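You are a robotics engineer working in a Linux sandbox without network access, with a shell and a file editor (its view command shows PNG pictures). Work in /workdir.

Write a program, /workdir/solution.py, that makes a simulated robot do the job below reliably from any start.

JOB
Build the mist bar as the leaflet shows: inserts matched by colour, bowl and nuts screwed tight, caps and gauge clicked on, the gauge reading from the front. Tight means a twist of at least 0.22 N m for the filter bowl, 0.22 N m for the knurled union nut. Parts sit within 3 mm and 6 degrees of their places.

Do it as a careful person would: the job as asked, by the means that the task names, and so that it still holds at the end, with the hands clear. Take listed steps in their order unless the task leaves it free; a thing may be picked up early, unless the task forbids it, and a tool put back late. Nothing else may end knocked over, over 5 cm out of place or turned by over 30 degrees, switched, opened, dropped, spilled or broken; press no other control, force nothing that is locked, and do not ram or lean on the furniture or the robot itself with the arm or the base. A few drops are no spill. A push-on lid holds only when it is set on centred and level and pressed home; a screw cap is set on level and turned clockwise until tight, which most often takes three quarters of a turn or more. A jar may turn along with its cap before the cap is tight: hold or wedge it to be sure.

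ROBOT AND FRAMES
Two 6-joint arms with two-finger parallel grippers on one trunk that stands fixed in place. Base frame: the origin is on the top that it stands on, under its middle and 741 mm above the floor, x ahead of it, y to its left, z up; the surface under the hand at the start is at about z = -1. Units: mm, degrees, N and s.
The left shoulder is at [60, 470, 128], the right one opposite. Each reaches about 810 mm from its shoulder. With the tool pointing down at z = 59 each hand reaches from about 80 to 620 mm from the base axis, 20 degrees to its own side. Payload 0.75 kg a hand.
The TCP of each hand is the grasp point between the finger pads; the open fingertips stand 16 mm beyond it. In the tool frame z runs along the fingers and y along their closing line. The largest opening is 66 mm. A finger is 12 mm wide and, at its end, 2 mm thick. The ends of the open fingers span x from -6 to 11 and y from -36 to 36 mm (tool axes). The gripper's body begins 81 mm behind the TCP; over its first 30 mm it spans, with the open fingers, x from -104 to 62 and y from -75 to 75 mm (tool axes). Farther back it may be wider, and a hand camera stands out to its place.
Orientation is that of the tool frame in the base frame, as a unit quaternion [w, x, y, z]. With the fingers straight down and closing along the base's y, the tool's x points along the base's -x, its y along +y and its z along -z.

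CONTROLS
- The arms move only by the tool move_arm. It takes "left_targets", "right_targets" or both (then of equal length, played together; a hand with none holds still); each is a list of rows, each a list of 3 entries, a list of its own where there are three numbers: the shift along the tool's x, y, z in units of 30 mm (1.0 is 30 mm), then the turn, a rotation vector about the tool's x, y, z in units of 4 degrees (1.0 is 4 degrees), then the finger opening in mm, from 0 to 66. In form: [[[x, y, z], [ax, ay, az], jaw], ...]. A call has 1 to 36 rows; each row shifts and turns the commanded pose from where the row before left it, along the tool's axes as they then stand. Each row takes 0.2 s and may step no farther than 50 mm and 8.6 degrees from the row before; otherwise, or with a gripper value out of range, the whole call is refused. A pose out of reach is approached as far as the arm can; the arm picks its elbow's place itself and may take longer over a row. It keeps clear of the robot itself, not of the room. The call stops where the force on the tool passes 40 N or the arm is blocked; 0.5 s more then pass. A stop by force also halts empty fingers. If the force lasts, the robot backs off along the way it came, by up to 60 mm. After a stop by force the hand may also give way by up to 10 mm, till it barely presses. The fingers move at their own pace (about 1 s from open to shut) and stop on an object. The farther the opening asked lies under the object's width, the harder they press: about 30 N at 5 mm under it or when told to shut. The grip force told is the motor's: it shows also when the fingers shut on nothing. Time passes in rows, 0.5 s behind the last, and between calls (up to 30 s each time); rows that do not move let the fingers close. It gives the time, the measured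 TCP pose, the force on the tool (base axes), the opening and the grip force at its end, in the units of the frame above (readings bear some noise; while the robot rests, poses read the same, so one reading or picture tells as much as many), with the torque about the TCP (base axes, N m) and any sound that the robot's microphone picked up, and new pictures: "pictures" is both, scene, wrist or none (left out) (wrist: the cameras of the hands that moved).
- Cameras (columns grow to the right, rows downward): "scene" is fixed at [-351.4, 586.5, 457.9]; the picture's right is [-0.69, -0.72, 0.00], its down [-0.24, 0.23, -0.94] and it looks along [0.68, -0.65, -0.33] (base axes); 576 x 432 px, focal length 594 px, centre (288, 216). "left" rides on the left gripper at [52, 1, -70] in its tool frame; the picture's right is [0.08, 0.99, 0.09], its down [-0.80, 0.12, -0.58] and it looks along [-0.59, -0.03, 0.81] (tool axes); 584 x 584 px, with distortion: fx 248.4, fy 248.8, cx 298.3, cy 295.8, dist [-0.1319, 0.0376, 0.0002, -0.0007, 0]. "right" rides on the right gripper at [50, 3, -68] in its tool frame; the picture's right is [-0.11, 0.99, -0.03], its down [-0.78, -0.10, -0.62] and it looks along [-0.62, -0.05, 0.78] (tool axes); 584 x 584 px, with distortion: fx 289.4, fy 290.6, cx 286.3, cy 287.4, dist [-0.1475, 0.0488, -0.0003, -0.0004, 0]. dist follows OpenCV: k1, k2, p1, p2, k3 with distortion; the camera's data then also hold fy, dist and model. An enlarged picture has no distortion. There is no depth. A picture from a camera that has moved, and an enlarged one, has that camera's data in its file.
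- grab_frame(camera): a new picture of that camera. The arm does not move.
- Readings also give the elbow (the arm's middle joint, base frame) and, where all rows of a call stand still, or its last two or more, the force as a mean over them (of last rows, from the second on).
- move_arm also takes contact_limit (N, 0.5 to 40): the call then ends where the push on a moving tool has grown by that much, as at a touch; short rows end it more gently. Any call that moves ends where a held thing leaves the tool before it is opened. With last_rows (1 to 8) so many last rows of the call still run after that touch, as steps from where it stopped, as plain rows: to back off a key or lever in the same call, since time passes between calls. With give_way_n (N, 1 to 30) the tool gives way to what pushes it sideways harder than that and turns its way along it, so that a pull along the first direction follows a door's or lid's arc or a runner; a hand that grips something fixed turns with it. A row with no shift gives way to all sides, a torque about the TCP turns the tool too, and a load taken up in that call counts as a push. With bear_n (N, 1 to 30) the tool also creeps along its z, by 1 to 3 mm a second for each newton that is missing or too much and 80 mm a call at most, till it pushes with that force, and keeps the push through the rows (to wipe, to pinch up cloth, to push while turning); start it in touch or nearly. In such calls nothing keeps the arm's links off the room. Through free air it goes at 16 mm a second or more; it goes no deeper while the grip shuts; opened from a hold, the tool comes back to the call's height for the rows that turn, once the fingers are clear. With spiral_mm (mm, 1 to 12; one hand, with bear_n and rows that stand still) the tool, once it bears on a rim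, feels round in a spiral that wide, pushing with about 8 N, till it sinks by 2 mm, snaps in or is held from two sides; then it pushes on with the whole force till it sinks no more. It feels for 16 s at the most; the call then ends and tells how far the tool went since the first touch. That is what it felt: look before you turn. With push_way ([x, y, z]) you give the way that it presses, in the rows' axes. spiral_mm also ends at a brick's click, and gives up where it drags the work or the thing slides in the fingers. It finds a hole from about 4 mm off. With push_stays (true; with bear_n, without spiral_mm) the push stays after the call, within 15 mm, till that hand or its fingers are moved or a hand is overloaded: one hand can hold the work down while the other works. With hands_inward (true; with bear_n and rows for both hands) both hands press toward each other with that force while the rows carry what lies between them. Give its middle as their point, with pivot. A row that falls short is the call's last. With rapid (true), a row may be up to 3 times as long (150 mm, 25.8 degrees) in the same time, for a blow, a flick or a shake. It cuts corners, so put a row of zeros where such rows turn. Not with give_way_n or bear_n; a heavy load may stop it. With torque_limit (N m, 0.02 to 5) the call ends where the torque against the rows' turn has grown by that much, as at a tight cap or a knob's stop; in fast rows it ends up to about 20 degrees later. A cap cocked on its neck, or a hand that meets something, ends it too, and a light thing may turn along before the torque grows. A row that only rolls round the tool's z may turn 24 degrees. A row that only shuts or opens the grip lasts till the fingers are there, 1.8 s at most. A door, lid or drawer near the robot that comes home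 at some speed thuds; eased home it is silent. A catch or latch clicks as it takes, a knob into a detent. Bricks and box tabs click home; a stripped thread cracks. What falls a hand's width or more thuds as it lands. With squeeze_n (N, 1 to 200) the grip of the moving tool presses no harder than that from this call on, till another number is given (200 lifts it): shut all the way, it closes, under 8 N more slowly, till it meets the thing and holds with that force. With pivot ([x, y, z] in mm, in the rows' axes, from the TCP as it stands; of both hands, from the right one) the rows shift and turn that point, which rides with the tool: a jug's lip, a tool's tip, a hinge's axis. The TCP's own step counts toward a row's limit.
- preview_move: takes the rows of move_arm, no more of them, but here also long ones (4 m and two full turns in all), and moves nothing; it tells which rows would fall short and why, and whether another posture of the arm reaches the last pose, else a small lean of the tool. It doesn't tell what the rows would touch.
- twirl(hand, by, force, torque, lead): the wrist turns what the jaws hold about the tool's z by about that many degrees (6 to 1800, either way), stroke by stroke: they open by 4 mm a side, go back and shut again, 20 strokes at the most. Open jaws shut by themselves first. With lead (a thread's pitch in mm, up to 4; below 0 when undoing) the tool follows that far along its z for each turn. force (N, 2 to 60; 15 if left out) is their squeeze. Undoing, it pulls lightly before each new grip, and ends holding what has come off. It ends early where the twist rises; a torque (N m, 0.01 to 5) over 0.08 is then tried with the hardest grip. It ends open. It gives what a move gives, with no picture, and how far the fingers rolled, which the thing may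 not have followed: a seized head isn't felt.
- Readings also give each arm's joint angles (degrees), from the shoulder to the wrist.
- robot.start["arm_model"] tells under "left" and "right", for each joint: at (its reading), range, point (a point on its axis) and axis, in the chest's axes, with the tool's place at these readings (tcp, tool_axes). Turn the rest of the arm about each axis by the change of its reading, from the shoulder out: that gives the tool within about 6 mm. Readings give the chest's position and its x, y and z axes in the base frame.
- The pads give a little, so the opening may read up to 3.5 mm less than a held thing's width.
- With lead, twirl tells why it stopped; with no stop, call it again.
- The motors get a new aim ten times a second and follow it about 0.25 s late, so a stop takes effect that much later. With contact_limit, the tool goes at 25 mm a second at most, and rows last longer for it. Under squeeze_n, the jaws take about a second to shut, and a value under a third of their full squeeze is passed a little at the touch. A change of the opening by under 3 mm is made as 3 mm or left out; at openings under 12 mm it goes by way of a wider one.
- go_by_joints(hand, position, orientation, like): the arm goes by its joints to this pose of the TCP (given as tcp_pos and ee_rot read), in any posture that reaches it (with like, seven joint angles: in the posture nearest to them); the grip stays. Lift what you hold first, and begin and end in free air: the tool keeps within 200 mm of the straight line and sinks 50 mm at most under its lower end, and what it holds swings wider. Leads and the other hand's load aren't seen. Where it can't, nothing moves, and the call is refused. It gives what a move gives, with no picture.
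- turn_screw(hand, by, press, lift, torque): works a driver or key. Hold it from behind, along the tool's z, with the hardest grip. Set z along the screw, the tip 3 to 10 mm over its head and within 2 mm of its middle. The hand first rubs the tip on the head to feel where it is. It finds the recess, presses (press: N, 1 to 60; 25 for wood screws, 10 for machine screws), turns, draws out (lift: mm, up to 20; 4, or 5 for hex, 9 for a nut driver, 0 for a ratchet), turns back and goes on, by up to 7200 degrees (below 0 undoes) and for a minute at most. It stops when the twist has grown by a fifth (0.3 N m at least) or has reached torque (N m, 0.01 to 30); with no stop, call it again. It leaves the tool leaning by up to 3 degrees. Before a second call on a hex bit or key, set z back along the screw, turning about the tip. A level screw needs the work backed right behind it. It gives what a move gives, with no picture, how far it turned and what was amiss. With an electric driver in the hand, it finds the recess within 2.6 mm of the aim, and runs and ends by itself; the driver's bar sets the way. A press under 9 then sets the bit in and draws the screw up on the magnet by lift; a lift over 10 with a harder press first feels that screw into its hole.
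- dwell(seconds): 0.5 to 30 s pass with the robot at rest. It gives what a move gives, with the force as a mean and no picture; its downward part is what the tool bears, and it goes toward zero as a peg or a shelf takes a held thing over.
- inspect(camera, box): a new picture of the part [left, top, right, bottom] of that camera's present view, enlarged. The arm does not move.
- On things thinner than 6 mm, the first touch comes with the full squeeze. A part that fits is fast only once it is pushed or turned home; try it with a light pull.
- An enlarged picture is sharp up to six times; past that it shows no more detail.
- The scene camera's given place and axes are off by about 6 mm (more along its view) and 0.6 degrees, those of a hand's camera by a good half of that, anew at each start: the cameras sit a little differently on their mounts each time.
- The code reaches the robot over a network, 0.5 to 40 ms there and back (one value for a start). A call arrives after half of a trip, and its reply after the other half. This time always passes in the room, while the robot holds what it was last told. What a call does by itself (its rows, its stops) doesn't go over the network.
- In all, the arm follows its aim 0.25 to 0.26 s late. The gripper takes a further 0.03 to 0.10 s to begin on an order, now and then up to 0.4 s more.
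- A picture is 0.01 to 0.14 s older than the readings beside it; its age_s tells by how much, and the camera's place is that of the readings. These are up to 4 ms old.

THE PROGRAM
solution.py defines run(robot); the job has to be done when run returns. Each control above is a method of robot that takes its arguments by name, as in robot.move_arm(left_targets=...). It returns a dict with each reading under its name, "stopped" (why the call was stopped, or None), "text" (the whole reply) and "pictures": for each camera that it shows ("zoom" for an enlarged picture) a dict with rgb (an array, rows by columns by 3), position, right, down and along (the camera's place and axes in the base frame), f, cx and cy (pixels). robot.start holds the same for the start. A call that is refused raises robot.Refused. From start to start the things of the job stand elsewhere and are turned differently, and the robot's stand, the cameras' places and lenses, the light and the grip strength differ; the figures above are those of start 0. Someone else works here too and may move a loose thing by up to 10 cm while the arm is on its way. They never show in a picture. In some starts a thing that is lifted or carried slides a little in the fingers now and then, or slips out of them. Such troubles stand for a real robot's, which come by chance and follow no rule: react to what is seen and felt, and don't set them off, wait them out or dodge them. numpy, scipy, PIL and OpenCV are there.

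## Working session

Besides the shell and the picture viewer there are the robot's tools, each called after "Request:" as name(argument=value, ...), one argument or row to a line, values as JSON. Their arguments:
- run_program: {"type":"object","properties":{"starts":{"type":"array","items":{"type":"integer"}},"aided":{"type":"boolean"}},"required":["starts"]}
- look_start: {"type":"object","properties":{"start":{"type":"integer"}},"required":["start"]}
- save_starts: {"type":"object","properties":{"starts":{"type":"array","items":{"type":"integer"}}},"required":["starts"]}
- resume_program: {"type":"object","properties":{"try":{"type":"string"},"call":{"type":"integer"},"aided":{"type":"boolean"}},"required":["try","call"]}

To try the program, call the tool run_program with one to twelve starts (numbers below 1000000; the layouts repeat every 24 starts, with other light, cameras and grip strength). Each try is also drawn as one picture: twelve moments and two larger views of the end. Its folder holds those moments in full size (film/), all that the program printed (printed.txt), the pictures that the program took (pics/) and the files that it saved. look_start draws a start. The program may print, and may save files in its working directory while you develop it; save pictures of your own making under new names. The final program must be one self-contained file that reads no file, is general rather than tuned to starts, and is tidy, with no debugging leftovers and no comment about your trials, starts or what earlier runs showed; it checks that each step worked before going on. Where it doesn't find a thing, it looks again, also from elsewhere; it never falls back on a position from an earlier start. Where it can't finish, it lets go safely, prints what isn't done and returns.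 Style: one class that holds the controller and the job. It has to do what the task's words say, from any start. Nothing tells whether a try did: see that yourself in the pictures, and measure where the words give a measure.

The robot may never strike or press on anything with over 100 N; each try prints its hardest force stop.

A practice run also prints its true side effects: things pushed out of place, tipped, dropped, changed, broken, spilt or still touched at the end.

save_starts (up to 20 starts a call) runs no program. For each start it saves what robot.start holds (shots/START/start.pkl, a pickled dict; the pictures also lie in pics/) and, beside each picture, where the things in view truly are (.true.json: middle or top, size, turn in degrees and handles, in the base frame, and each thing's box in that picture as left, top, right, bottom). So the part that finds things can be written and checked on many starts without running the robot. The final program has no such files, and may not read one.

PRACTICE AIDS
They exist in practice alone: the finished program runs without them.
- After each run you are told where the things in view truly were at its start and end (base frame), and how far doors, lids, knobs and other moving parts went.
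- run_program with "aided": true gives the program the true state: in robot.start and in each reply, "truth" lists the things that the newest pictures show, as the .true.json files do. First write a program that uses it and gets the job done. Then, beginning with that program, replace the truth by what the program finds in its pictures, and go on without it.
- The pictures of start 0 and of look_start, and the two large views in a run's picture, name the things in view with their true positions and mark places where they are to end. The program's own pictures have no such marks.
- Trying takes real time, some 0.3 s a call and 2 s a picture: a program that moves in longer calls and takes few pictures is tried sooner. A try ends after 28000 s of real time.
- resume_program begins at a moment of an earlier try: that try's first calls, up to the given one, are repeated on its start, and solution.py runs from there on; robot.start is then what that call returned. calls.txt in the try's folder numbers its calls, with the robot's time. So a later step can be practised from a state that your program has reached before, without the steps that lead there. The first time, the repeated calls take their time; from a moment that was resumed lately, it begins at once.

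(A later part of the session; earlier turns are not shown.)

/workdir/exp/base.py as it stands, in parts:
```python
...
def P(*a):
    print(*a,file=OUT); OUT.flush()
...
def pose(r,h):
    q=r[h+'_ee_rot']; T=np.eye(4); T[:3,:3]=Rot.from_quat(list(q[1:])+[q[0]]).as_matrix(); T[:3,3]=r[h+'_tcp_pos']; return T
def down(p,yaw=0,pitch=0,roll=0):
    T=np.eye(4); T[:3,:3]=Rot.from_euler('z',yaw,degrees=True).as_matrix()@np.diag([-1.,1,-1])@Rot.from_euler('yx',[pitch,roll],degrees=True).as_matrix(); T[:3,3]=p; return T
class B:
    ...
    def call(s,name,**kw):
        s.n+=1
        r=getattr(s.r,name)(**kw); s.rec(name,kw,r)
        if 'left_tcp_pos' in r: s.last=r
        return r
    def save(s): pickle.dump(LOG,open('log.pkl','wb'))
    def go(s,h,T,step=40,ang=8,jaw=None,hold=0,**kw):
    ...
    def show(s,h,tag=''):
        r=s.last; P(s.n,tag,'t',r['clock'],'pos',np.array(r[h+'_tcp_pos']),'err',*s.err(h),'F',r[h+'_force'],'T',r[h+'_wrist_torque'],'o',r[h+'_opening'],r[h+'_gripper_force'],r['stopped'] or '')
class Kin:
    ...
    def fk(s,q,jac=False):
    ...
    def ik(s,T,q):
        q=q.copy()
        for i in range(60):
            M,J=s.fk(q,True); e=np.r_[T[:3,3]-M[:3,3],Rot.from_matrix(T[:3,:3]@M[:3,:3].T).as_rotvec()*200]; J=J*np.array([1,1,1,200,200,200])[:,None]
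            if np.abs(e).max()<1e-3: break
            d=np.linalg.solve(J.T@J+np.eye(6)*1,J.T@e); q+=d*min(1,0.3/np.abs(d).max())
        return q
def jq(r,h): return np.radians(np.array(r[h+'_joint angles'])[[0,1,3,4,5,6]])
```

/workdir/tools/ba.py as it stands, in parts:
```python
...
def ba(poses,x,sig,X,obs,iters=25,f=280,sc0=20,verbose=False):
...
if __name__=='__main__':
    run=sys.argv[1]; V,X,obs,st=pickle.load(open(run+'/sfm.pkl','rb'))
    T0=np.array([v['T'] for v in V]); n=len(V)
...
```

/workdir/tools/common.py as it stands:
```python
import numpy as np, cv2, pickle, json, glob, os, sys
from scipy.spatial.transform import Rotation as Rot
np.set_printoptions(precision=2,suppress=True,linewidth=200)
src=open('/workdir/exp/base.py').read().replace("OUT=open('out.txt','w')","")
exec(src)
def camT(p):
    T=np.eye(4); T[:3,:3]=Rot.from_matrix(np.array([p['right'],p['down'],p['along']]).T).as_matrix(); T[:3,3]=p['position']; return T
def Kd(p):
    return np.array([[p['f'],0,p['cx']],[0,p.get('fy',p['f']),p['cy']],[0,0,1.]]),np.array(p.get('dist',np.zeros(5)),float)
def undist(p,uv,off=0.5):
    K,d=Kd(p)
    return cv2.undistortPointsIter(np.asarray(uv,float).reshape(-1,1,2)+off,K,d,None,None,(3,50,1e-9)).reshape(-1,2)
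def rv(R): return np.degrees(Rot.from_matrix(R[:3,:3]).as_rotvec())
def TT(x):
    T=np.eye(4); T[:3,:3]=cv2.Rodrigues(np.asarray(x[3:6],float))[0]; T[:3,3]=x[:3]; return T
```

```bash
cd /workdir; cat > tools/fitk.py <<'E'
from common import *
from scipy.optimize import least_squares
run=sys.argv[1]; V,X,obs,st=pickle.load(open(run+'/sfm.pkl','rb')); T,X,e,U=pickle.load(open(run+'/ba.pkl','rb'))
K={h:Kin(st,h) for h in('left','right')}
D=[]
for h in K:
    vs=[v for v in V if v['h']==h]; cams=np.array([np.linalg.inv(pose(v['r'],h))@v['T'] for v in vs]); cam=np.eye(4); cam[:3,3]=cams[:,:3,3].mean(0); cam[:3,:3]=Rot.from_matrix(cams[:,:3,:3]).mean().as_matrix(); K[h].cam=cam
    print(h,'cam sd',cams[:,:3,3].std(0), 'fk-vs-read',np.abs([K[h].fk(jq(v['r'],h))[:3,3]-pose(v['r'],h)[:3,3] for v in vs]).max(0))
for v,Tt,u in zip(V,T,U):
    if np.sqrt(np.diag(np.linalg.inv(u+1e-6*np.eye(6))))[:3].max()>0.35 or v['r']['stopped']: continue
    h=v['h'];k=K[h]; q=k.ik(v['T']@np.linalg.inv(k.cam),jq(v['r'],h)); M,J=k.fk(q,True)
    # gravity levers
    G=M[:3,3]-M[:3,2]*110; g=(J[2]+np.cross(J[3:].T,G-M[:3,3])[:,2])/300
    D.append((h,q,Tt,g,v))
def model(x,h,q,g,v):
    k=K[h]; dq=x['off']+x['flex']*g+x['gain']*(q-np.radians([50,10,70,0,90,0]))+x['s1']*np.sin(q)+x['c1']*np.cos(q)
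    return TT(x['base'])@k.fk(q+dq)@k.cam@TT(x['cam'])
SIG=dict(off=[.05]*6,flex=[.02]*6,gain=[.02]*6,base=[3,3,3,.01,.01,.01],cam=[3,3,3,.006,.006,.006],s1=[.01]*6,c1=[.01]*6)
for use in(['off','cam'],['off','cam','flex'],['off','cam','gain'],['off','cam','flex','base'],['off','cam','flex','gain'],['off','cam','flex','gain','base','s1','c1']):
    sig=np.concatenate([SIG[u] for u in use]*2)
    def unpack(y):
        y=(y[7:]*sig).reshape(2,len(use),6); return {h:{k:(y[i,use.index(k)] if k in use else np.zeros(6)) for k in SIG} for i,h in enumerate(K)}
    def res(y,raw=False):
        x=unpack(y);out=[]
        for h,q,Tt,g,v in D:
            A=Tt.copy();A[:3,3]*=1+y[6]; A=TT(y[:6])@A; M=model(x[h],h,q,g,v)
            out.append(np.r_[A[:3,3]-M[:3,3],rv(A@np.linalg.inv(M))])
        out=np.array(out)
        return out if raw else np.r_[(out/[.3,.3,.3,.06,.06,.06]).ravel(),y[7:]]
    s=least_squares(res,np.zeros(7+len(sig)),x_scale='jac',max_nfev=12); o=res(s.x,True)
    print(use,'rms',np.sqrt((o**2).mean(0)),'gauge',s.x[:3],np.degrees(s.x[3:6]),s.x[6].round(4))
    if use in(['off','cam','flex'],):
        for h,x in unpack(s.x).items(): print('   ',h,{k:(np.degrees(x[k]) if k!='cam' else np.r_[x[k][:3],np.degrees(x[k][3:])]) for k in use})
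        if len(sys.argv)>2:
            for d,oo in zip(D,o): print(d[0][0],np.degrees(d[1]).round(0),oo)
E
cd tools; for s in 4 7 21; do python3 fitk.py ../runs/006_start$s; done
```

```text
left cam sd [0.2  0.16 0.14] fk-vs-read [0.5  0.94 0.71]
right cam sd [0.12 0.15 0.15] fk-vs-read [0.57 1.03 0.84]
['off', 'cam'] rms [0.52 0.55 0.78 0.1  0.07 0.07] gauge [-7.84 -2.66  7.35] [-0.44  1.49 -0.12] 0.0051
['off', 'cam', 'flex'] rms [0.51 0.55 0.73 0.09 0.07 0.07] gauge [-7.95 -2.58  7.34] [-0.43  1.44 -0.1 ] 0.0053
    left {'off': array([-0.58, -0.55,  0.64,  1.84, -0.02,  0.45]), 'cam': array([-0.13, -0.6 ,  0.08, -0.28,  0.06,  0.07]), 'flex': array([ 0.  , -0.11,  0.15, -0.05, -0.32, -0.  ])}
    right {'off': array([-1.18,  0.22,  0.91,  2.57,  1.38,  0.14]), 'cam': array([-1.45,  3.14, -2.67, -0.  ,  0.17,  0.13]), 'flex': array([ 0.  ,  0.03,  1.09,  0.39, -0.41, -0.01])}
['off', 'cam', 'gain'] rms [0.47 0.52 0.74 0.1  0.07 0.06] gauge [-7.79 -2.57  7.5 ] [-0.42  1.45 -0.15] 0.0044
['off', 'cam', 'flex', 'base'] rms [0.4  0.45 0.73 0.09 0.06 0.05] gauge [-9.42 -2.68  4.14] [-0.43  1.48 -0.16] 0.0078
['off', 'cam', 'flex', 'gain'] rms [0.45 0.51 0.72 0.09 0.07 0.06] gauge [-7.5  -2.59  7.83] [-0.41  1.43 -0.14] 0.0038
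['off', 'cam', 'flex', 'gain', 'base', 's1', 'c1'] rms [0.37 0.44 0.71 0.08 0.06 0.05] gauge [-9.18 -2.66  4.18] [-0.44  1.5  -0.14] 0.0074
left cam sd [0.18 0.16 0.17] fk-vs-read [0.73 0.53 0.64]
right cam sd [0.2  0.16 0.19] fk-vs-read [0.6  0.44 0.67]
['off', 'cam'] rms [0.34 0.35 0.35 0.08 0.07 0.04] gauge [-2.53 -3.57 -3.4 ] [-0.3  -0.38  0.68] 0.0128
['off', 'cam', 'flex'] rms [0.32 0.35 0.35 0.08 0.06 0.04] gauge [-2.84 -3.82 -3.73] [-0.34 -0.36  0.68] 0.013
    left {'off': array([ 0.05,  0.4 , -0.11, -0.4 ,  0.86, -0.78]), 'cam': array([-2.3 , -4.44, -1.87,  0.15, -0.11, -0.04]), 'flex': array([-0.  , -0.  ,  0.07, -0.35, -0.08,  0.  ])}
    right {'off': array([ 0.64,  0.13, -0.54, -1.53,  0.66, -2.28]), 'cam': array([ 0.5 , -3.37, -7.66, -0.  , -0.12, -0.13]), 'flex': array([ 0.  , -0.05, -0.17, -1.49, -0.18, -0.  ])}
['off', 'cam', 'gain'] rms [0.3  0.34 0.35 0.07 0.06 0.04] gauge [-2.79 -3.65 -3.48] [-0.33 -0.33  0.71] 0.0126
['off', 'cam', 'flex', 'base'] rms [0.29 0.33 0.34 0.07 0.06 0.04] gauge [-2.48 -3.66 -2.92] [-0.25 -0.35  0.75] 0.0123
['off', 'cam', 'flex', 'gain'] rms [0.28 0.35 0.35 0.07 0.06 0.04] gauge [-2.85 -3.71 -3.78] [-0.33 -0.32  0.71] 0.0129
['off', 'cam', 'flex', 'gain', 'base', 's1', 'c1'] rms [0.27 0.32 0.32 0.06 0.06 0.04] gauge [-2.76 -3.63 -3.54] [-0.25 -0.33  0.77] 0.013
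left cam sd [0.12 0.18 0.16] fk-vs-read [0.67 0.6  0.48]
right cam sd [0.14 0.18 0.15] fk-vs-read [0.63 0.58 0.64]
['off', 'cam'] rms [0.58 0.58 1.37 0.28 0.16 0.06] gauge [ 1.41 -4.72 -0.39] [-0.26  0.15  0.11] -0.0067
['off', 'cam', 'flex'] rms [0.54 0.6  1.29 0.27 0.15 0.06] gauge [ 2.33 -5.43 -1.07] [-0.34  0.23  0.05] -0.0081
    left {'off': array([ 0.5 ,  0.77, -0.7 , -0.15, -3.05, -1.62]), 'cam': array([-2.55, -0.62, -1.87,  0.2 , -0.42, -0.18]), 'flex': array([-0.  ,  0.4 , -0.97, -0.36, -0.88,  0.  ])}
    right {'off': array([-0.71,  0.21, -0.39,  0.59, -0.1 , -1.05]), 'cam': array([-2.31,  0.02,  5.1 , -0.09, -0.04, -0.03]), 'flex': array([-0.  ,  0.02, -0.35, -0.95,  0.36, -0.01])}
['off', 'cam', 'gain'] rms [0.49 0.61 1.24 0.26 0.14 0.05] gauge [ 3.4  -4.61  0.05] [-0.28  0.28  0.06] -0.0108
['off', 'cam', 'flex', 'base'] rms [0.43 0.57 1.28 0.26 0.15 0.06] gauge [ 2.65 -5.27 -0.72] [-0.28  0.32  0.17] -0.0091
['off', 'cam', 'flex', 'gain'] rms [0.5  0.62 1.22 0.25 0.13 0.05] gauge [ 3.04 -4.55  0.59] [-0.25  0.24  0.08] -0.0101
['off', 'cam', 'flex', 'gain', 'base', 's1', 'c1'] rms [0.37 0.57 1.17 0.24 0.13 0.05] gauge [ 3.72 -4.65  0.48] [-0.29  0.24  0.13] -0.0109
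```

```bash
cd /workdir/tools; cat >> fitk.py <<'E'
E
python3 - <<'E'
import re
s=open('fitk.py').read()
s=s.replace("for use in(['off','cam'],['off','cam','flex'],['off','cam','gain'],['off','cam','flex','base'],['off','cam','flex','gain'],['off','cam','flex','gain','base','s1','c1']):","for use in(['off','cam','flex'],):")
s=s.replace("for d,oo in zip(D,o): print(d[0][0],np.degrees(d[1]).round(0),oo)","""for d,oo in zip(D,o):
                k=K[d[0]];M,J=k.fk(d[1],True); c=(M@k.cam)[:3,3]; J[:3]+=np.cross(J[3:].T,c-M[:3,3]).T
                qc=k.ik(d[4]['cmd'],d[1])
                print(d[0][0],np.degrees(d[1]).round(0),'dq',np.degrees(np.linalg.solve(J,np.r_[oo[:3],np.radians(oo[3:])])),'g',d[3][3:5],'cmd-q',np.degrees(qc-d[1]).round(1) if np.abs(qc-d[1]).max()<.1 else '')""")
open('fitk2.py','w').write(s)
E
python3 fitk2.py ../runs/006_start21 v | tail -48
```

```text
    right {'off': array([-0.71,  0.21, -0.39,  0.59, -0.1 , -1.05]), 'cam': array([-2.31,  0.02,  5.1 , -0.09, -0.04, -0.03]), 'flex': array([-0.  ,  0.02, -0.35, -0.95,  0.36, -0.01])}
l [51. 14. 69.  0. 97. 51.] dq [-0.01 -0.15  0.34 -0.06 -0.09 -0.07] g [0. 0.] cmd-q [ 0.   0.  -0.1  0.   0.1  0. ]
r [ 51.  16.  59.  -0. 106.  51.] dq [-0.02  0.12 -0.19  0.06  0.12  0.  ] g [-0.  0.] cmd-q [-0.  -0.1  0.2  0.1 -0.2 -0. ]
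r [ 30. -17. 121.  10.  75. -64.] dq [ 0.1  -0.2   0.19 -0.1  -0.12  0.07] g [ 0.05 -0.  ] cmd-q [ 0.  -0.4 -0.  -0.1 -0.  -0.2]
r [ 58.  25.  55.  -0.  99. 122.] dq [ 0.04 -0.04  0.15 -0.04 -0.17 -0.02] g [-0. -0.] cmd-q [ 0.2  0.6 -0.4  0.3  0.1  0.3]
r [ 52. -10. 109.  -0.  81.   6.] dq [-0.05  0.06 -0.11  0.06  0.04 -0.12] g [-0.  0.] cmd-q [-0.  -0.8  0.7  0.1 -0.1 -0.2]
r [ 73.  39.  31. -14. 126.  46.] dq [-0.06  0.13 -0.3   0.16  0.11 -0.1 ] g [-0.05  0.07] cmd-q 
r [36.  5. 92.  5. 83. 12.] dq [ 0.05  0.07 -0.11 -0.    0.1   0.04] g [0.02 0.  ] cmd-q 
r [ 66.  47.  16.   4. 114. -77.] dq [-0.08 -0.08  0.07  0.06 -0.02  0.11] g [ 0.02 -0.02] cmd-q [ 2.9  1.6  0.  -3.9  1.3  5.2]
r [65.  8. 90. -3. 98. 46.] dq [ 0.02  0.12 -0.15  0.04  0.01  0.  ] g [-0.02  0.08] cmd-q 
r [ 61.  26.  49.   4. 103. -10.] dq [-0.01 -0.04  0.08  0.01 -0.06 -0.  ] g [ 0.02 -0.01] cmd-q 
r [ 39. -19. 113.   5.  86. -54.] dq [-0.07 -0.01 -0.05  0.04  0.03 -0.1 ] g [ 0.03 -0.  ] cmd-q 
r [  78.   44.   16.  -17.  116. -101.] dq [-0.08 -0.02 -0.05  0.03  0.01  0.03] g [-0.07 -0.03] cmd-q [ 1.8  2.9  0.  -0.8  2.2  5.4]
r [  78.   45.   14.  -17.  117. -100.] dq [-0.08  1.97 -4.07 -0.25  1.95 -0.7 ] g [-0.07 -0.03] cmd-q 
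r [  75.   45.   15.  -17.  116. -110.] dq [ 0.01 -0.08  0.22 -0.01 -0.16  0.11] g [-0.07 -0.02] cmd-q 
r [  75.   45.   16.  -16.  116. -113.] dq [ 0.04  0.57 -1.07 -0.13  0.52 -0.07] g [-0.06 -0.02] cmd-q 
r [  75.   45.   14.  -16.  116. -113.] dq [ 0.03 -0.79  1.53  0.05 -0.79  0.3 ] g [-0.06 -0.03] cmd-q 
r [  45.    4.   71.  -10.   95. -175.] dq [ 0.1   0.12 -0.17 -0.12  0.14  0.18] g [-0.05 -0.05] cmd-q 
r [ 43.  15.  66.   2.  92. -88.] dq [ 0.05  0.05 -0.16 -0.07  0.17  0.08] g [ 0.01 -0.04] cmd-q 
r [  50.   43.   17.   -4.  116. -140.] dq [ 0.    0.65 -1.24 -0.03  0.67 -0.02] g [-0.02 -0.02] cmd-q 
r [  50.   44.   16.   -4.  116. -140.] dq [-0.05  0.4  -0.76  0.05  0.39 -0.03] g [-0.02 -0.02] cmd-q 
r [  27.   11.   91.   15.   82. -166.] dq [ 0.09  0.04 -0.   -0.06  0.02  0.11] g [0.07 0.02] cmd-q 
r [  27.   11.   90.   10.   82. -175.] dq [ 0.09  0.07 -0.11 -0.06  0.07  0.1 ] g [0.05 0.02] cmd-q 
r [  36.   50.   15.   10.  115. -152.] dq [ 0.01 -0.54  1.14 -0.01 -0.63 -0.12] g [ 0.04 -0.  ] cmd-q 
r [  16.   23.   78.   12.   89. -175.] dq [ 0.01 -0.03  0.05  0.02 -0.04 -0.03] g [0.06 0.06] cmd-q 
r [  21.   23.   76.   11.   90. -175.] dq [ 0.26  0.04 -0.09 -0.22  0.08  0.26] g [0.06 0.05] cmd-q 
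r [  21.   20.   94.   -2.   72. -175.] dq [-0.2  -0.18  0.27  0.26 -0.19 -0.44] g [-0.01  0.03] cmd-q 
r [  21.   20.   94.   -2.   72. -175.] dq [-0.23 -0.11  0.23  0.29 -0.14 -0.47] g [-0.01  0.03] cmd-q 
l [61.  4. 98. 18. 60. 29.] dq [-0.05 -0.01  0.03  0.14 -0.07 -0.16] g [ 0.08 -0.08] cmd-q [-0.1  1.4 -1.5  0.5  0.4 -0.5]
l [ 51.   1.  92.  -0.  88. -50.] dq [-0.01 -0.07  0.06  0.14 -0.15 -0.03] g [-0.  0.] cmd-q [-0.1 -0.8 -0.2  0.   0.4  0. ]
l [ 41. -25. 110.  -0.  95. -17.] dq [-0.11 -0.35  0.17  0.03 -0.16 -0.08] g [-0.  0.] cmd-q [-0.2 -0.3 -0.1  0.   0.5  0.2]
l [ 66.  28.  70.  -9. 106.   4.] dq [ 0.04  0.17 -0.06 -0.04  0.13  0.07] g [-0.05  0.12] cmd-q [-0.   0.8 -0.8  0.2  0.5 -0.2]
l [58. 23. 72. -0. 87. 48.] dq [ 0.03  0.09 -0.13 -0.05  0.26  0.06] g [-0.    0.01] cmd-q [-0.2 -1.9  0.5  0.4 -0.3  0.2]
l [ 59.  45.  16.  -0. 118.  34.] dq [ 0.04  0.79 -1.48 -0.05  0.8   0.07] g [-0.   -0.01] cmd-q 
l [ 58. -14. 128.  -2.  60.   7.] dq [-0.08 -0.11  0.    0.01 -0.07 -0.09] g [-0.01 -0.03] cmd-q 
l [ 72.  30.  53.  -1.  97. -22.] dq [ 0.05 -0.09  0.38  0.1  -0.27  0.1 ] g [-0. -0.] cmd-q 
l [ 46.  -5. 102.  -0.  84. -17.] dq [ 0.02  0.01 -0.08  0.   -0.05  0.05] g [-0.  0.] cmd-q 
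l [ 74.  34.  41.  -1. 104.  16.] dq [ 0.02 -0.14  0.48  0.02 -0.18  0.09] g [-0. -0.] cmd-q 
l [ 68.   7. 102.  -1.  73.  66.] dq [ 0.05 -0.02  0.12 -0.13 -0.    0.06] g [-0.    0.01] cmd-q 
l [66. 30. 67. 22. 80.  0.] dq [-0.04  0.33 -0.45 -0.01  0.41  0.01] g [ 0.11 -0.02] cmd-q 
l [ 41.  -8. 103.   0.  85.  98.] dq [ 0.02 -0.05 -0.11 -0.02  0.3  -0.02] g [0. 0.] cmd-q 
l [71. 17. 87. -1. 76. 21.] dq [ 0.05  0.06 -0.06 -0.03  0.07  0.1 ] g [-0. -0.] cmd-q 
l [ 74.  50.  20. -10. 121.  35.] dq [0.08 0.12 0.12 0.02 0.16 0.17] g [-0.04  0.06] cmd-q 
l [ 46.  -1. 128.  11.  52. -33.] dq [ 0.    0.19 -0.02  0.21 -0.19 -0.16] g [ 0.04 -0.01] cmd-q 
l [ 61.   4. 106.   9.  64.  88.] dq [ 0.04  0.09 -0.17  0.05  0.29  0.1 ] g [ 0.04 -0.03] cmd-q 
l [ 62.  62.  16.  13. 110.  54.] dq [ 0.03  2.23 -6.22  0.11  2.28  0.46] g [0.06 0.04] cmd-q 
l [ 55.  66.  15.  11. 105.  -9.] dq [-0.25  2.3  -4.1  -0.03  2.11  0.24] g [0.06 0.03] cmd-q 
l [ 58.  48.  48.  11.  90. -20.] dq [ 0.14  0.69 -1.01 -0.21  0.78  0.28] g [0.06 0.03] cmd-q 
```

```bash
cd /workdir
cat >> exp/base.py <<'E'
L1,A1,L2,L3=305.85,np.radians(11.227),300.,199.7
def Rz(a): c,s=np.cos(a),np.sin(a); return np.array([[c,-s,0],[s,c,0],[0,0,1.]])
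def Ry(a): c,s=np.cos(a),np.sin(a); return np.array([[c,0,s],[0,1.,0],[-s,0,c]])
MIR={'right':np.ones(6),'left':np.array([-1,1,1,-1,1,-1.])}
SH={'right':np.array([60,-470,128.]),'left':np.array([60,470,128.])}
def fk(h,q,jac=False):
    q=q*MIR[h]; R0=Rz(q[0]); e=SH[h]+R0@Ry(q[1]+A1)[:,2]*L1; R2=R0@Ry(q[1]+q[2]); w=e+R2[:,2]*L2; R3=R2@Rz(q[3]); R4=R3@Ry(q[4]); T=np.eye(4); T[:3,:3]=R4@Rz(q[5]); T[:3,3]=w+R4[:,2]*L3
    if not jac: return T
    A=np.array([R0[:,2],R0[:,1],R0[:,1],R2[:,2],R3[:,1],R4[:,2]]);Pn=np.array([SH[h],SH[h],e,w,w,w])
    return T,np.vstack([np.cross(A,T[:3,3]-Pn).T,A.T])
def ik(h,T,q):
    q=q.copy()
    for i in range(60):
        M,J=fk(h,q,True); e=np.r_[T[:3,3]-M[:3,3],Rot.from_matrix(T[:3,:3]@M[:3,:3].T).as_rotvec()*200]; J=J*np.array([1,1,1,200,200,200])[:,None]
        if np.abs(e).max()<1e-4: break
        d=np.linalg.solve(J.T@J+np.eye(6)*1,J.T@e); q+=d*min(1,0.3/np.abs(d).max())
    return q
def qm(r,h):
    q=jq(r,h); T=pose(r,h); M,J=fk(h,q,True); e=np.r_[T[:3,3]-M[:3,3],Rot.from_matrix(T[:3,:3]@M[:3,:3].T).as_rotvec()]; w=1/np.array([.03,.03,.03,6e-4,6e-4,6e-4])
    J=J*w[:,None]; return q+np.linalg.solve(J.T@J+np.eye(6)/5e-4**2,J.T@(e*w))
E
cat exp/base.py > solution.py; cat >> solution.py <<'E'
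def run(robot):
    b=B(robot); rng=np.random.default_rng(1)
    import os; P(os.getcwd(),os.listdir('/workdir'),os.cpu_count())
    try:
      for h,sg in(('right',-1),('left',1)):
        for p in([300,sg*150,150],[260,sg*330,140]):
            t=time.time()
            b.go(h,down(p,0),hold=2); qc=ik(h,b.cmd[h],jq(b.last,h)); q0=qc.copy()
            for i in range(50):
                qc=qc+np.radians(rng.normal(0,1,6)*np.array([.3,.5,.6,.5,.5,.5]))-0.15*(qc-q0)
                b.go(h,fk(h,qc),hold=3 if i<35 else 0)
                if i>=35: b.go(h,fk(h,qc),hold=2)
            P(time.time()-t,b.last['clock'])
        T=down([300,sg*300,250],0); q=Rot.from_matrix(T[:3,:3]).as_quat()
        t=time.time(); r=b.call('go_by_joints',hand=h,position=list(T[:3,3]),orientation=[q[3],*q[:3]]); b.cmd[h]=T; b.show(h,'gbj'); P(time.time()-t,r['text'][:200],[k for k in r if not k.startswith(('left','right'))])
        b.go(h,T,hold=2); b.show(h)
        for i in range(6):
            qc=ik(h,T,jq(b.last,h))+np.radians(rng.normal(0,1,6)); b.go(h,fk(h,qc),hold=3); b.show(h)
    finally: b.save()
E
(for i in 1 2 3 4 5 6; do sleep 15; ps aux --sort=-%cpu | head -4 | cut -c1-200; done > /tmp/ps.txt 2>&1 &)
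```

```text
(no output)
```

Request:
run_program(
  starts=[4,7],
  aided=true,
)

```text
start 4: the program ran to its end; ended at 329 s after 280 calls; force stops 0; side effects: none; picture: runs/007_start4/film.png
truly, at the start (base frame, mm): filter seal middle [295.0, 348.0, 23.0], turned 70.0 degrees; filter screen middle [403.0, 74.0, 29.0], turned 36.0 degrees; flow insert middle [205.0, -375.0, 23.0], turned 52.0 degrees; riser tube middle [172.0, 11.0, 34.0], turned 139.0 degrees; flow insert middle [188.0, -248.0, 23.0], turned -51.0 degrees; riser tube middle [155.0, 99.0, 34.0], turned 103.0 degrees; flow insert middle [196.0, -312.0, 23.0], turned 98.0 degrees; riser tube middle [429.0, -363.0, 34.0], turned -172.0 degrees; filter bowl middle [386.0, 396.0, 40.0], turned 147.0 degrees; pressure gauge middle [340.0, 146.0, 17.0], turned -14.0 degrees; knurled union nut middle [313.0, -241.0, 18.0], turned 68.0 degrees; mist cap middle [261.0, -229.0, 19.0], turned -62.0 degrees; knurled union nut middle [329.0, -294.0, 18.0], turned 60.0 degrees; mist cap middle [261.0, -302.0, 19.0], turned -4.0 degrees; knurled union nut middle [310.0, -352.0, 18.0], turned 96.0 degrees; mist cap middle [272.0, -371.0, 19.0], turned -135.0 degrees
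truly, at the end (base frame, mm): filter seal middle [295.0, 348.0, 23.0], turned 70.0 degrees; filter screen middle [403.0, 74.0, 29.0], turned 36.0 degrees; flow insert middle [205.0, -375.0, 23.0], turned 52.0 degrees; riser tube middle [172.0, 11.0, 34.0], turned 139.0 degrees; flow insert middle [188.0, -248.0, 23.0], turned -51.0 degrees; riser tube middle [155.0, 99.0, 34.0], turned 103.0 degrees; flow insert middle [196.0, -312.0, 23.0], turned 98.0 degrees; riser tube middle [429.0, -363.0, 34.0], turned -172.0 degrees; filter bowl middle [386.0, 396.0, 40.0], turned 147.0 degrees; pressure gauge middle [340.0, 146.0, 17.0], turned -14.0 degrees; knurled union nut middle [313.0, -241.0, 18.0], turned 68.0 degrees; mist cap middle [261.0, -229.0, 19.0], turned -62.0 degrees; knurled union nut middle [329.0, -294.0, 18.0], turned 60.0 degrees; mist cap middle [261.0, -302.0, 19.0], turned -4.0 degrees; knurled union nut middle [310.0, -352.0, 18.0], turned 96.0 degrees; mist cap middle [272.0, -371.0, 19.0], turned -135.0 degrees

start 7: the program ran to its end; ended at 329 s after 280 calls; force stops 0; side effects: none; picture: runs/007_start7/film.png
truly, at the start (base frame, mm): filter seal middle [232.0, 440.0, 23.0], turned -88.0 degrees; filter screen middle [123.0, 130.0, 28.0], turned 130.0 degrees; flow insert middle [62.0, -212.0, 23.0], turned -56.0 degrees; riser tube middle [387.0, -180.0, 33.0], turned 7.0 degrees; flow insert middle [119.0, -109.0, 23.0], turned -173.0 degrees; riser tube middle [319.0, -6.0, 33.0], turned -88.0 degrees; flow insert middle [90.0, -160.0, 23.0], turned -146.0 degrees; riser tube middle [178.0, -379.0, 33.0], turned 179.0 degrees; filter bowl middle [317.0, 418.0, 32.0], turned 92.0 degrees; pressure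 gauge middle [331.0, 281.0, 18.0], turned 14.0 degrees; knurled union nut middle [238.0, -158.0, 19.0], turned 111.0 degrees; mist cap middle [164.0, -147.0, 19.0], turned 2.0 degrees; knurled union nut middle [186.0, -207.0, 19.0], turned 158.0 degrees; mist cap middle [128.0, -189.0, 19.0], turned -56.0 degrees; knurled union nut middle [163.0, -276.0, 19.0], turned -99.0 degrees; mist cap middle [111.0, -251.0, 19.0], turned 80.0 degrees
truly, at the end (base frame, mm): filter seal middle [232.0, 440.0, 23.0], turned -88.0 degrees; filter screen middle [123.0, 130.0, 28.0], turned 130.0 degrees; flow insert middle [62.0, -212.0, 23.0], turned -56.0 degrees; riser tube middle [387.0, -180.0, 33.0], turned 7.0 degrees; flow insert middle [119.0, -109.0, 23.0], turned -173.0 degrees; riser tube middle [319.0, -6.0, 33.0], turned -88.0 degrees; flow insert middle [90.0, -160.0, 23.0], turned -146.0 degrees; riser tube middle [178.0, -379.0, 33.0], turned 179.0 degrees; filter bowl middle [317.0, 418.0, 32.0], turned 92.0 degrees; pressure gauge middle [331.0, 281.0, 18.0], turned 14.0 degrees; knurled union nut middle [238.0, -158.0, 19.0], turned 111.0 degrees; mist cap middle [164.0, -147.0, 19.0], turned 2.0 degrees; knurled union nut middle [186.0, -207.0, 19.0], turned 158.0 degrees; mist cap middle [128.0, -189.0, 19.0], turned -56.0 degrees; knurled union nut middle [163.0, -276.0, 19.0], turned -99.0 degrees; mist cap middle [111.0, -251.0, 19.0], turned 80.0 degrees
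```

```bash
cd /workdir; sed -n 5,8p /tmp/ps.txt; cut -c1-250 $(ls -d runs/* | tail -1)/out.txt | head -20; cat > tools/fr.py <<'E'
from common import *
for run in sys.argv[1:]:
  L=pickle.load(open(run+'/log.pkl','rb'))
  for h in('right','left'):
    S=[(n,kw,r,c) for n,name,kw,r,c in L if h+'_targets' in kw]
    for blk in (S[0:36],S[66:102]):
        Q=np.array([qm(r,h) for n,kw,r,c in blk]); C=np.array([ik(h,c[h],q) for (n,kw,r,c),q in zip(blk,Q)])
        tau=np.array([fk(h,q,True)[1].T@np.r_[np.array(r.get(h+'_mean force',r[h+'_force']))/1000,r[h+'_wrist_torque']] for (n,kw,r,c),q in zip(blk,Q)])
        Q=np.degrees(Q);C=np.degrees(C);d=np.diff(Q,axis=0);E=(C-Q)[1:]
        print(h,Q[0],'fkres',np.std([np.degrees(qm(r,h)-jq(r,h)) for n,kw,r,c in blk],axis=0),np.mean([np.degrees(qm(r,h)-jq(r,h)) for n,kw,r,c in blk],axis=0))
        for j in range(6):
            up=d[:,j]>.12;dn=d[:,j]<-.12; k=np.polyfit(E[:,j],tau[1:,j],1)
            print(f'  j{j} up {E[up,j].mean():.2f}+-{E[up,j].std():.2f} dn {E[dn,j].mean():.2f}+-{E[dn,j].std():.2f} range {E[:,j].min():.2f} {E[:,j].max():.2f} Nm/deg {k[0]:.2f} zero at {-k[1]/k[0]:.2f} res {np.std(np.polyval(k,E[:,j])-tau[1:,j])/abs(k[0]):.2f}')
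E
cd tools; python3 fr.py $(ls -d ../runs/* | tail -2)
```

```text
USER       PID %CPU %MEM    VSZ   RSS TTY      STAT START   TIME COMMAND
root         1  0.4  0.3  65116 12976 ?        S<Ll 18:18   0:06 /process_api --firecracker-init --addr 0.0.0.0:2024 --max-ws-buffer-size 32768 --block-local-connections --log-vsock-port 5002 --contro
root       681  0.3  0.0      0     0 ?        I    18:18   0:05 [kdamond.0]
/workdir/runs/007_start7 ['NOTES.md', 'shots', 'solution.py', 'viz', 'tools', 'pics', 'start0', 'runs', 'exp'] 2
50.42666029930115 76.3
48.95212173461914 152.8
133 gbj t 154.0 pos [ 298.9 -301.2  245.7] err [-1.1 -1.2 -4.3] [-0.11  0.34 -0.11] F [-4.6, -5.0, -5.6] T [0.18, -0.15, 0.02] o 66.0 0.0 
0.7986288070678711 clock: 154.0
left_tcp_pos: [268.1, 111.2, 289.2]
left_ee_rot: [-0.004, 0.001, 1.0, 0.005]
left_force: [0.6, -1.2, 1.2]
left_wrist_torque: [0.0, -0.05, 0.02]
left_opening: 66.0
left_gripper_force: 0.1
 ['stopped', 'text', 'clock', 'chest position', 'chest axes', 'truth', 'pictures']
134  t 155.1 pos [ 299.1 -300.7  246.6] err [-0.9 -0.7 -3.4] [-0.23  0.46  0.  ] F [-5.4, -3.7, -5.6] T [0.22, -0.15, 0.08] o 66.0 0.2 
135  t 156.5 pos [ 296.7 -305.8  236.3] err [-0.13  0.07 -0.39] [ 0.01 -0.29  0.3 ] F [-0.5, 0.0, 1.4] T [0.1, -0.24, -0.01] o 66.0 0.1 
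136  t 157.8 pos [ 296.8 -303.4  249.2] err [-1.15  0.37 -9.78] [-1.06  1.39 -0.33] F [0.4, -0.9, -5.0] T [0.19, -0.16, -0.02] o 66.0 0.0 
137  t 159.2 pos [ 297.5 -297.4  249.9] err [ 1.47  1.56 -6.66] [-1.14  1.3   0.33] F [6.3, 4.4, 3.5] T [-0.2, 0.15, 0.02] o 66.0 0.0 
138  t 160.5 pos [ 293.5 -297.4  239.2] err [ 0.25 -0.42  0.36] [-0.14  0.09 -0.16] F [0.6, -0.1, 4.0] T [-0.14, 0.16, 0.03] o 66.0 0.1 
139  t 161.8 pos [ 293.3 -299.6  244.3] err [-0.21 -1.37 -5.29] [-0.63  0.24  0.47] F [-5.8, -2.8, -4.9] T [0.07, -0.26, 0.01] o 66.0 0.1 
140  t 163.1 pos [ 305.5 -300.9  246.7] err [-1.56 -1.86 -4.36] [-0.23  0.78 -0.44] F [-5.7, -4.2, -2.5] T [-0.12, 0.26, -0.05] o 66.0 0.1 
48.98716330528259 243.2
right [52.98  9.04 93.44 -0.48 77.56 53.25] fkres [0.03 0.03 0.03 0.02 0.02 0.02] [-0.01 -0.02 -0.01 -0.01 -0.01  0.02]
  j0 up -0.00+-0.09 dn -0.28+-0.04 range -0.36 0.24 Nm/deg -0.72 zero at -0.15 res 0.13
  j1 up 0.44+-0.13 dn -1.43+-0.16 range -1.63 0.65 Nm/deg -0.57 zero at 0.51 res 1.52
  j2 up 0.08+-0.24 dn -0.53+-0.22 range -0.83 0.78 Nm/deg -4.01 zero at -0.02 res 0.34
  j3 up 0.63+-0.14 dn 0.40+-0.11 range 0.24 0.89 Nm/deg -0.13 zero at 0.39 res 0.56
  j4 up -0.05+-0.17 dn -0.20+-0.15 range -0.63 0.27 Nm/deg -0.29 zero at 0.97 res 3.73
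  j5 up -0.12+-0.22 dn -0.36+-0.13 range -0.58 0.22 Nm/deg -0.02 zero at -0.72 res 1.38
right [ 34.8  -18.52 126.69   0.21  72.23  34.93] fkres [0.03 0.03 0.02 0.02 0.03 0.02] [-0.   -0.01 -0.01 -0.   -0.01  0.01]
  j0 up 0.03+-0.20 dn -0.09+-0.22 range -0.53 0.51 Nm/deg -0.29 zero at -0.03 res 0.44
  j1 up 0.73+-0.23 dn -0.53+-0.07 range -0.76 1.05 Nm/deg -0.20 zero at 0.49 res 3.11
  j2 up 0.37+-0.15 dn -0.59+-0.18 range -0.87 0.61 Nm/deg -4.04 zero at -0.05 res 0.23
  j3 up 0.24+-0.07 dn 0.13+-0.13 range -0.17 0.55 Nm/deg -0.15 zero at 0.17 res 0.92
  j4 up 0.14+-0.11 dn -0.30+-0.17 range -0.54 0.36 Nm/deg -1.86 zero at -0.17 res 0.44
  j5 up -0.06+-0.29 dn -0.13+-0.20 range -0.60 0.59 Nm/deg -0.01 zero at -0.31 res 2.51
left [52.86 10.3  93.33  0.19 77.29 52.71] fkres [0.03 0.02 0.03 0.03 0.03 0.02] [ 0.   -0.02 -0.01 -0.02 -0.03 -0.02]
  j0 up 206.58+-215.54 dn 9.46+-142.19 range -247.23 493.07 Nm/deg -0.00 zero at 273.38 res 415.36
  j1 up -6.68+-21.24 dn 0.53+-21.69 range -49.15 39.35 Nm/deg -0.00 zero at 419.75 res 1115.01
  j2 up -77.74+-58.45 dn 33.06+-0.00 range -198.80 33.06 Nm/deg 0.00 zero at 71.00 res 658.84
  j3 up -230.53+-225.70 dn -204.97+-197.14 range -771.61 112.55 Nm/deg -0.00 zero at -232.19 res 1277.38
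  j4 up 66.78+-74.14 dn 46.83+-55.37 range -74.99 272.84 Nm/deg -0.00 zero at -90.04 res 622.87
  j5 up -25.99+-285.20 dn -80.94+-221.77 range -458.89 575.23 Nm/deg 0.00 zero at 293.03 res 1390.71
left [ 14.26  35.53  35.98 -67.78  88.15  35.55] fkres [0.03 0.03 0.02 0.02 0.03 0.02] [ 0.02  0.01 -0.01  0.01 -0.02 -0.01]
  j0 up -12.65+-0.00 dn -157.82+-0.00 range -358.77 312.02 Nm/deg -0.00 zero at -168.02 res 464.50
  j1 up 4.17+-78.30 dn -11.18+-48.60 range -217.95 100.68 Nm/deg -0.00 zero at 141.91 res 287.44
  j2 up 113.12+-118.74 dn 10.11+-178.13 range -252.28 170.59 Nm/deg 0.00 zero at 900.31 res 5404.62
  j3 up -513.10+-413.64 dn -319.62+-522.98 range -895.42 418.36 Nm/deg 0.00 zero at -263.06 res 623.35
  j4 up 118.76+-79.35 dn 78.74+-62.21 range -108.65 292.44 Nm/deg 0.00 zero at 280.56 res 618.63
  j5 up -449.97+-393.48 dn -279.49+-455.82 range -778.54 361.29 Nm/deg 0.00 zero at -893.43 res 5651.34
right [53.12 10.57 92.75 -0.12 77.62 53.12] fkres [0.03 0.03 0.03 0.02 0.03 0.02] [-0.01 -0.01 -0.01 -0.02 -0.    0.02]
  j0 up 0.06+-0.13 dn -0.11+-0.08 range -0.25 0.25 Nm/deg -0.55 zero at -0.02 res 0.23
  j1 up 0.83+-0.00 dn -0.94+-0.11 range -1.14 1.03 Nm/deg -0.52 zero at 0.42 res 1.31
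  j2 up 0.02+-0.23 dn -0.50+-0.15 range -0.77 0.47 Nm/deg -4.09 zero at -0.25 res 0.29
  j3 up 0.19+-0.13 dn 0.03+-0.09 range -0.15 0.40 Nm/deg -0.17 zero at 0.10 res 0.47
  j4 up 0.23+-0.21 dn -0.11+-0.18 range -0.42 0.67 Nm/deg -1.57 zero at -0.09 res 0.56
  j5 up 0.07+-0.13 dn -0.09+-0.20 range -0.38 0.36 Nm/deg -0.07 zero at -0.04 res 0.39
right [ 34.6  -18.45 126.43   0.6   72.29  34.62] fkres [0.03 0.03 0.03 0.02 0.03 0.02] [-0.01  0.    0.   -0.   -0.02  0.01]
  j0 up 0.43+-0.15 dn 0.29+-0.14 range -0.01 0.64 Nm/deg -0.29 zero at 0.24 res 0.40
  j1 up 1.08+-0.11 dn -0.25+-0.22 range -0.47 1.21 Nm/deg -0.09 zero at -0.35 res 4.72
  j2 up 0.11+-0.13 dn -0.68+-0.08 range -0.78 0.31 Nm/deg -4.11 zero at -0.27 res 0.19
  j3 up -0.17+-0.12 dn -0.39+-0.09 range -0.66 0.12 Nm/deg -0.28 zero at -0.37 res 0.38
  j4 up 0.27+-0.18 dn 0.04+-0.15 range -0.32 0.56 Nm/deg -0.62 zero at -0.21 res 1.34
  j5 up 0.47+-0.22 dn 0.45+-0.22 range 0.01 0.98 Nm/deg 0.03 zero at 0.33 res 1.19
left [53.22 10.58 92.51  0.09 78.12 53.27] fkres [0.03 0.03 0.04 0.02 0.02 0.02] [-0.01  0.02  0.    0.01  0.01 -0.02]
  j0 up 92.99+-28.24 dn 88.64+-13.38 range 64.36 168.79 Nm/deg -0.01 zero at 75.92 res 81.93
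  j1 up 76.46+-10.55 dn 66.52+-29.52 range 25.86 123.38 Nm/deg -0.00 zero at 31.01 res 157.50
  j2 up -10.12+-7.35 dn -14.08+-7.18 range -39.16 14.88 Nm/deg -0.02 zero at -12.01 res 56.08
  j3 up 141.66+-136.89 dn 51.02+-166.37 range -236.46 408.97 Nm/deg -0.00 zero at 86.55 res 438.84
  j4 up 97.40+-12.98 dn 99.06+-10.51 range 55.35 137.06 Nm/deg -0.01 zero at 110.83 res 74.57
  j5 up 67.74+-152.83 dn 70.00+-160.92 range -243.76 339.26 Nm/deg 0.00 zero at 160.53 res 638.26
left [-35.71 -75.44 173.36  90.69  84.46 109.47] fkres [0.03 0.04 0.03 0.02 0.03 0.01] [-0.01  0.01 -0.01  0.    0.   -0.01]
  j0 up 59.48+-63.87 dn 52.57+-26.87 range -87.77 242.12 Nm/deg -0.00 zero at -185.54 res 334.17
  j1 up 67.45+-22.41 dn 43.35+-1.34 range 32.24 114.68 Nm/deg -0.00 zero at -1205.29 res 1814.59
  j2 up 17.28+-1.65 dn 17.70+-1.66 range 14.35 20.89 Nm/deg 0.11 zero at 15.10 res 9.83
  j3 up -277.53+-180.00 dn -357.41+-162.94 range -578.28 53.55 Nm/deg -0.00 zero at 163.21 res 1657.40
  j4 up 98.56+-8.16 dn 88.75+-25.43 range 46.42 162.47 Nm/deg 0.01 zero at 55.80 res 56.84
  j5 up -201.44+-132.80 dn -140.28+-186.05 range -455.98 223.16 Nm/deg -0.00 zero at -80.41 res 314.63
```

```bash
cd /workdir; sed -i 's/return T,np.vstack(\[np.cross(A,T\[:3,3\]-Pn).T,A.T\])$/return T,np.vstack([np.cross(A,T[:3,3]-Pn).T,A.T])*(MIR[h] if "h" in locals() else 1)/' exp/base.py; cd tools; cat > fr2.py <<'E'
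from common import *
run=sys.argv[1]
L=pickle.load(open(run+'/log.pkl','rb'));h='right'
S=[(n,kw,r,c) for n,name,kw,r,c in L if h+'_targets' in kw]
blk=S[0:46]
Q=np.array([qm(r,h) for n,kw,r,c in blk]); C=np.array([ik(h,c[h],q) for (n,kw,r,c),q in zip(blk,Q)])
tau=np.array([fk(h,q,True)[1].T@np.r_[np.array(r.get(h+'_mean force',r[h+'_force']))/1000,r[h+'_wrist_torque']] for (n,kw,r,c),q in zip(blk,Q)])
Q=np.degrees(Q);C=np.degrees(C)
for i in list(range(0,22))+list(range(35,46)):
    print(i,' | '.join(f'{C[i,j]-C[0,j]:5.2f} {Q[i,j]-C[0,j]:5.2f} {tau[i,j]:5.2f}' for j in range(6)))
E
python3 fr2.py ../runs/007_start7
```

```text
0  0.00 -0.01 -0.19 |  0.00  1.30  0.11 |  0.00 -0.45 -2.68 |  0.00 -0.12 -0.06 |  0.00  0.09 -1.74 |  0.00 -0.01 -0.00
1  0.10 -0.03 -0.07 |  0.41  1.23 -0.27 |  0.20  0.02 -2.80 | -0.65 -0.53  0.04 |  0.45  0.08 -1.86 |  0.22 -0.03  0.02
2 -0.07 -0.03  0.07 |  0.64  1.30 -0.10 |  0.39  0.11 -2.31 | -0.41 -0.53  0.01 |  0.40  0.15 -1.56 |  0.46  0.40 -0.01
3 -0.28 -0.13  0.12 |  0.46  1.30  0.60 |  0.04  0.11 -0.91 | -0.05 -0.24  0.01 |  0.36  0.14 -1.03 |  0.25  0.16  0.00
4 -0.48 -0.27  0.17 |  0.26  1.28  0.79 |  0.04  0.09 -0.79 | -0.18 -0.24  0.03 |  0.95  0.67 -1.17 |  0.71  0.68 -0.02
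5 -1.22 -1.26  0.02 | -0.72  0.19  0.49 | -0.07  0.07 -2.03 | -0.36 -0.21  0.03 |  0.92  0.80 -1.52 |  0.72  0.42  0.03
6 -0.40 -0.57 -0.24 | -1.17 -0.06  1.30 | -0.29  0.09 -0.09 |  0.71  0.38 -0.21 |  1.10  0.85 -0.97 |  0.94  0.96 -0.03
7 -0.49 -0.55 -0.15 | -1.82 -0.88  0.18 | -0.14  0.05 -2.40 |  0.66  0.36 -0.08 |  0.32  0.24 -1.62 |  0.46  0.66 -0.02
8 -0.44 -0.55 -0.21 | -2.02 -0.88  0.62 | -0.18  0.04 -1.49 |  0.61  0.38 -0.05 |  0.29  0.23 -1.25 |  0.14  0.49  0.06
9 -0.20 -0.27 -0.30 | -1.27 -0.90 -0.13 |  0.04  0.07 -1.77 |  0.11 -0.03 -0.04 |  0.61  0.18 -1.21 | -0.14  0.01  0.03
10  0.10 -0.06 -0.12 | -1.61 -0.86 -0.27 |  0.58  0.51 -2.36 |  0.08 -0.06 -0.04 | -0.10 -0.21 -1.33 | -0.27 -0.09 -0.00
11  0.10 -0.07 -0.00 | -1.24 -0.90  1.34 | -0.10  0.38  1.73 | -0.48 -0.43  0.08 |  0.01 -0.16  0.31 | -0.46 -0.33  0.03
12  0.15 -0.04 -0.06 | -0.67 -0.89  1.05 | -1.07 -0.79  2.30 | -0.28 -0.44  0.01 |  0.62  0.60  0.89 | -0.54 -0.42  0.01
13 -0.11  0.01 -0.11 | -0.19 -0.91 -0.64 | -0.76 -0.77 -0.13 |  0.21 -0.11 -0.12 |  0.36  0.41  0.42 | -1.20 -0.91  0.02
14 -0.13 -0.03  0.03 | -0.39 -0.90 -1.13 | -0.18 -0.65 -1.37 |  0.27 -0.12 -0.01 | -0.51 -0.10 -0.18 | -1.62 -1.24 -0.01
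15  0.16  0.32 -0.03 |  0.01 -0.91 -1.19 | -0.54 -0.42 -1.52 |  0.23 -0.09 -0.07 | -0.21 -0.27 -0.26 | -1.14 -1.09 -0.05
16  0.40  0.33 -0.17 |  0.14 -0.89 -0.66 | -0.51 -0.44 -0.50 |  0.07 -0.07 -0.04 |  0.35 -0.14 -0.24 | -2.10 -1.79  0.06
17  0.29  0.37 -0.18 |  0.13 -0.70  0.64 | -1.29 -0.92  2.85 |  0.22 -0.08 -0.05 | -0.03 -0.01  1.59 | -1.35 -1.33  0.00
18  0.21  0.34  0.24 |  0.45 -0.38 -1.24 | -0.37 -0.70 -0.89 |  0.38  0.40  0.07 | -0.46 -0.15  0.10 | -1.91 -1.82 -0.01
19  0.71  0.80 -0.17 |  0.32 -0.40 -0.61 | -0.72 -0.68 -0.36 |  0.40  0.36 -0.10 | -0.49 -0.29  0.27 | -1.19 -1.39 -0.04
20  0.61  0.80 -0.04 |  0.28 -0.39  0.15 | -1.04 -0.68  0.94 |  0.57  0.32 -0.01 | -0.93 -0.60  0.79 | -0.68 -0.64 -0.01
21  0.98  0.86  0.05 | -0.52 -0.39  1.25 | -2.37 -1.78  2.13 |  0.79  0.69 -0.11 |  0.48  0.08  0.71 | -1.08 -0.97 -0.04
35 -0.24 -0.26  0.13 | -1.36 -0.77  0.96 | -1.66 -1.12 -0.02 |  1.93  1.66  0.01 |  0.11  0.24 -0.31 |  0.40  0.40  0.03
36 -0.05 -0.24 -0.06 | -1.48 -0.82  1.56 | -1.56 -1.14  1.56 |  1.36  1.32  0.01 |  0.03  0.26  0.30 | -0.25 -0.31  0.03
37 -0.05 -0.20 -0.25 | -1.48 -0.81  1.52 | -1.56 -1.25  1.47 |  1.36  1.30 -0.08 |  0.03  0.26  0.23 | -0.25 -0.29  0.00
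38 -0.18 -0.20 -0.47 | -1.36 -0.81  1.31 | -1.52 -1.25  0.51 |  1.18  1.31 -0.21 | -0.12  0.26 -0.09 |  0.17 -0.08 -0.01
39 -0.18 -0.20  0.15 | -1.36 -0.81  1.14 | -1.52 -1.25  0.64 |  1.18  1.31  0.13 | -0.12  0.26  0.06 |  0.17 -0.08  0.01
40 -0.25 -0.21  0.01 | -1.22 -0.81  1.29 | -1.69 -1.34  1.86 |  0.74  0.88  0.07 | -0.74 -0.24  0.87 |  0.40  0.39 -0.00
41 -0.25 -0.23  0.20 | -1.22 -0.82  1.24 | -1.69 -1.34  1.57 |  0.74  0.90  0.13 | -0.74 -0.33  0.68 |  0.40  0.38 -0.03
42 -0.55 -0.53 -0.27 | -1.41 -0.80 -0.17 | -1.22 -1.30 -2.67 |  0.83  0.82 -0.13 | -0.83 -0.82 -1.60 | -0.67 -0.51  0.03
43 -0.55 -0.64  0.13 | -1.41 -0.79 -0.34 | -1.22 -1.26 -2.70 |  0.83  0.88  0.06 | -0.83 -0.90 -1.54 | -0.67 -0.62  0.01
44 -0.34 -0.53 -0.18 | -1.07 -0.77  0.61 | -1.89 -1.51  0.45 |  1.09  0.87 -0.07 | -1.05 -1.02  0.16 | -1.13 -0.83 -0.01
45 -0.34 -0.54 -0.10 | -1.07 -0.77  0.84 | -1.89 -1.52  0.52 |  1.09  0.89 -0.05 | -1.05 -1.06  0.18 | -1.13 -0.94  0.03
```

```bash
cd /workdir; cat exp/base.py > solution.py; cat >> solution.py <<'E'
def run(robot):
    b=B(robot); rng=np.random.default_rng(1); h='right'
    try:
        b.go(h,down([300,-150,150],0),hold=2); q0=ik(h,b.cmd[h],jq(b.last,h))
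        def sh(tag): P(tag,b.last['clock'],np.degrees(ik(h,b.cmd[h],q0)-q0),np.degrees(qm(b.last,h)-q0),b.last[h+'_force'])
        for k in range(2):
          for s in(1,-1):
            b.go(h,fk(h,q0+np.radians(3*s)),hold=1); b.go(h,fk(h,q0),step=(50 if k==0 else 4)); sh(f'from {s}')
            for i in range(3): b.go(h,fk(h,q0)); sh('  zero')
            b.call('dwell',seconds=10); sh('  dwell')
        for k in range(4):
            for i in range(10): b.go(h,fk(h,q0+np.radians(rng.normal(0,1,6))))
            b.go(h,fk(h,q0+np.radians(3)),hold=1); b.go(h,fk(h,q0),step=4,hold=3); sh(f'after random')
        for k in range(4):
            b.go(h,down([330,-350,250],rng.uniform(-60,120),10,-10))
            b.go(h,fk(h,q0+np.radians(3)),hold=1); b.go(h,fk(h,q0),step=4,hold=3); sh(f'after big')
        for k in range(3):
            b.call('move_arm',right_targets=[[[0.004,0,0],[0,0,0.004],66]]*36); sh('tiny rows'); P(b.last['right_tcp_pos'])
    finally: b.save()
E
```

```text
(no output)
```

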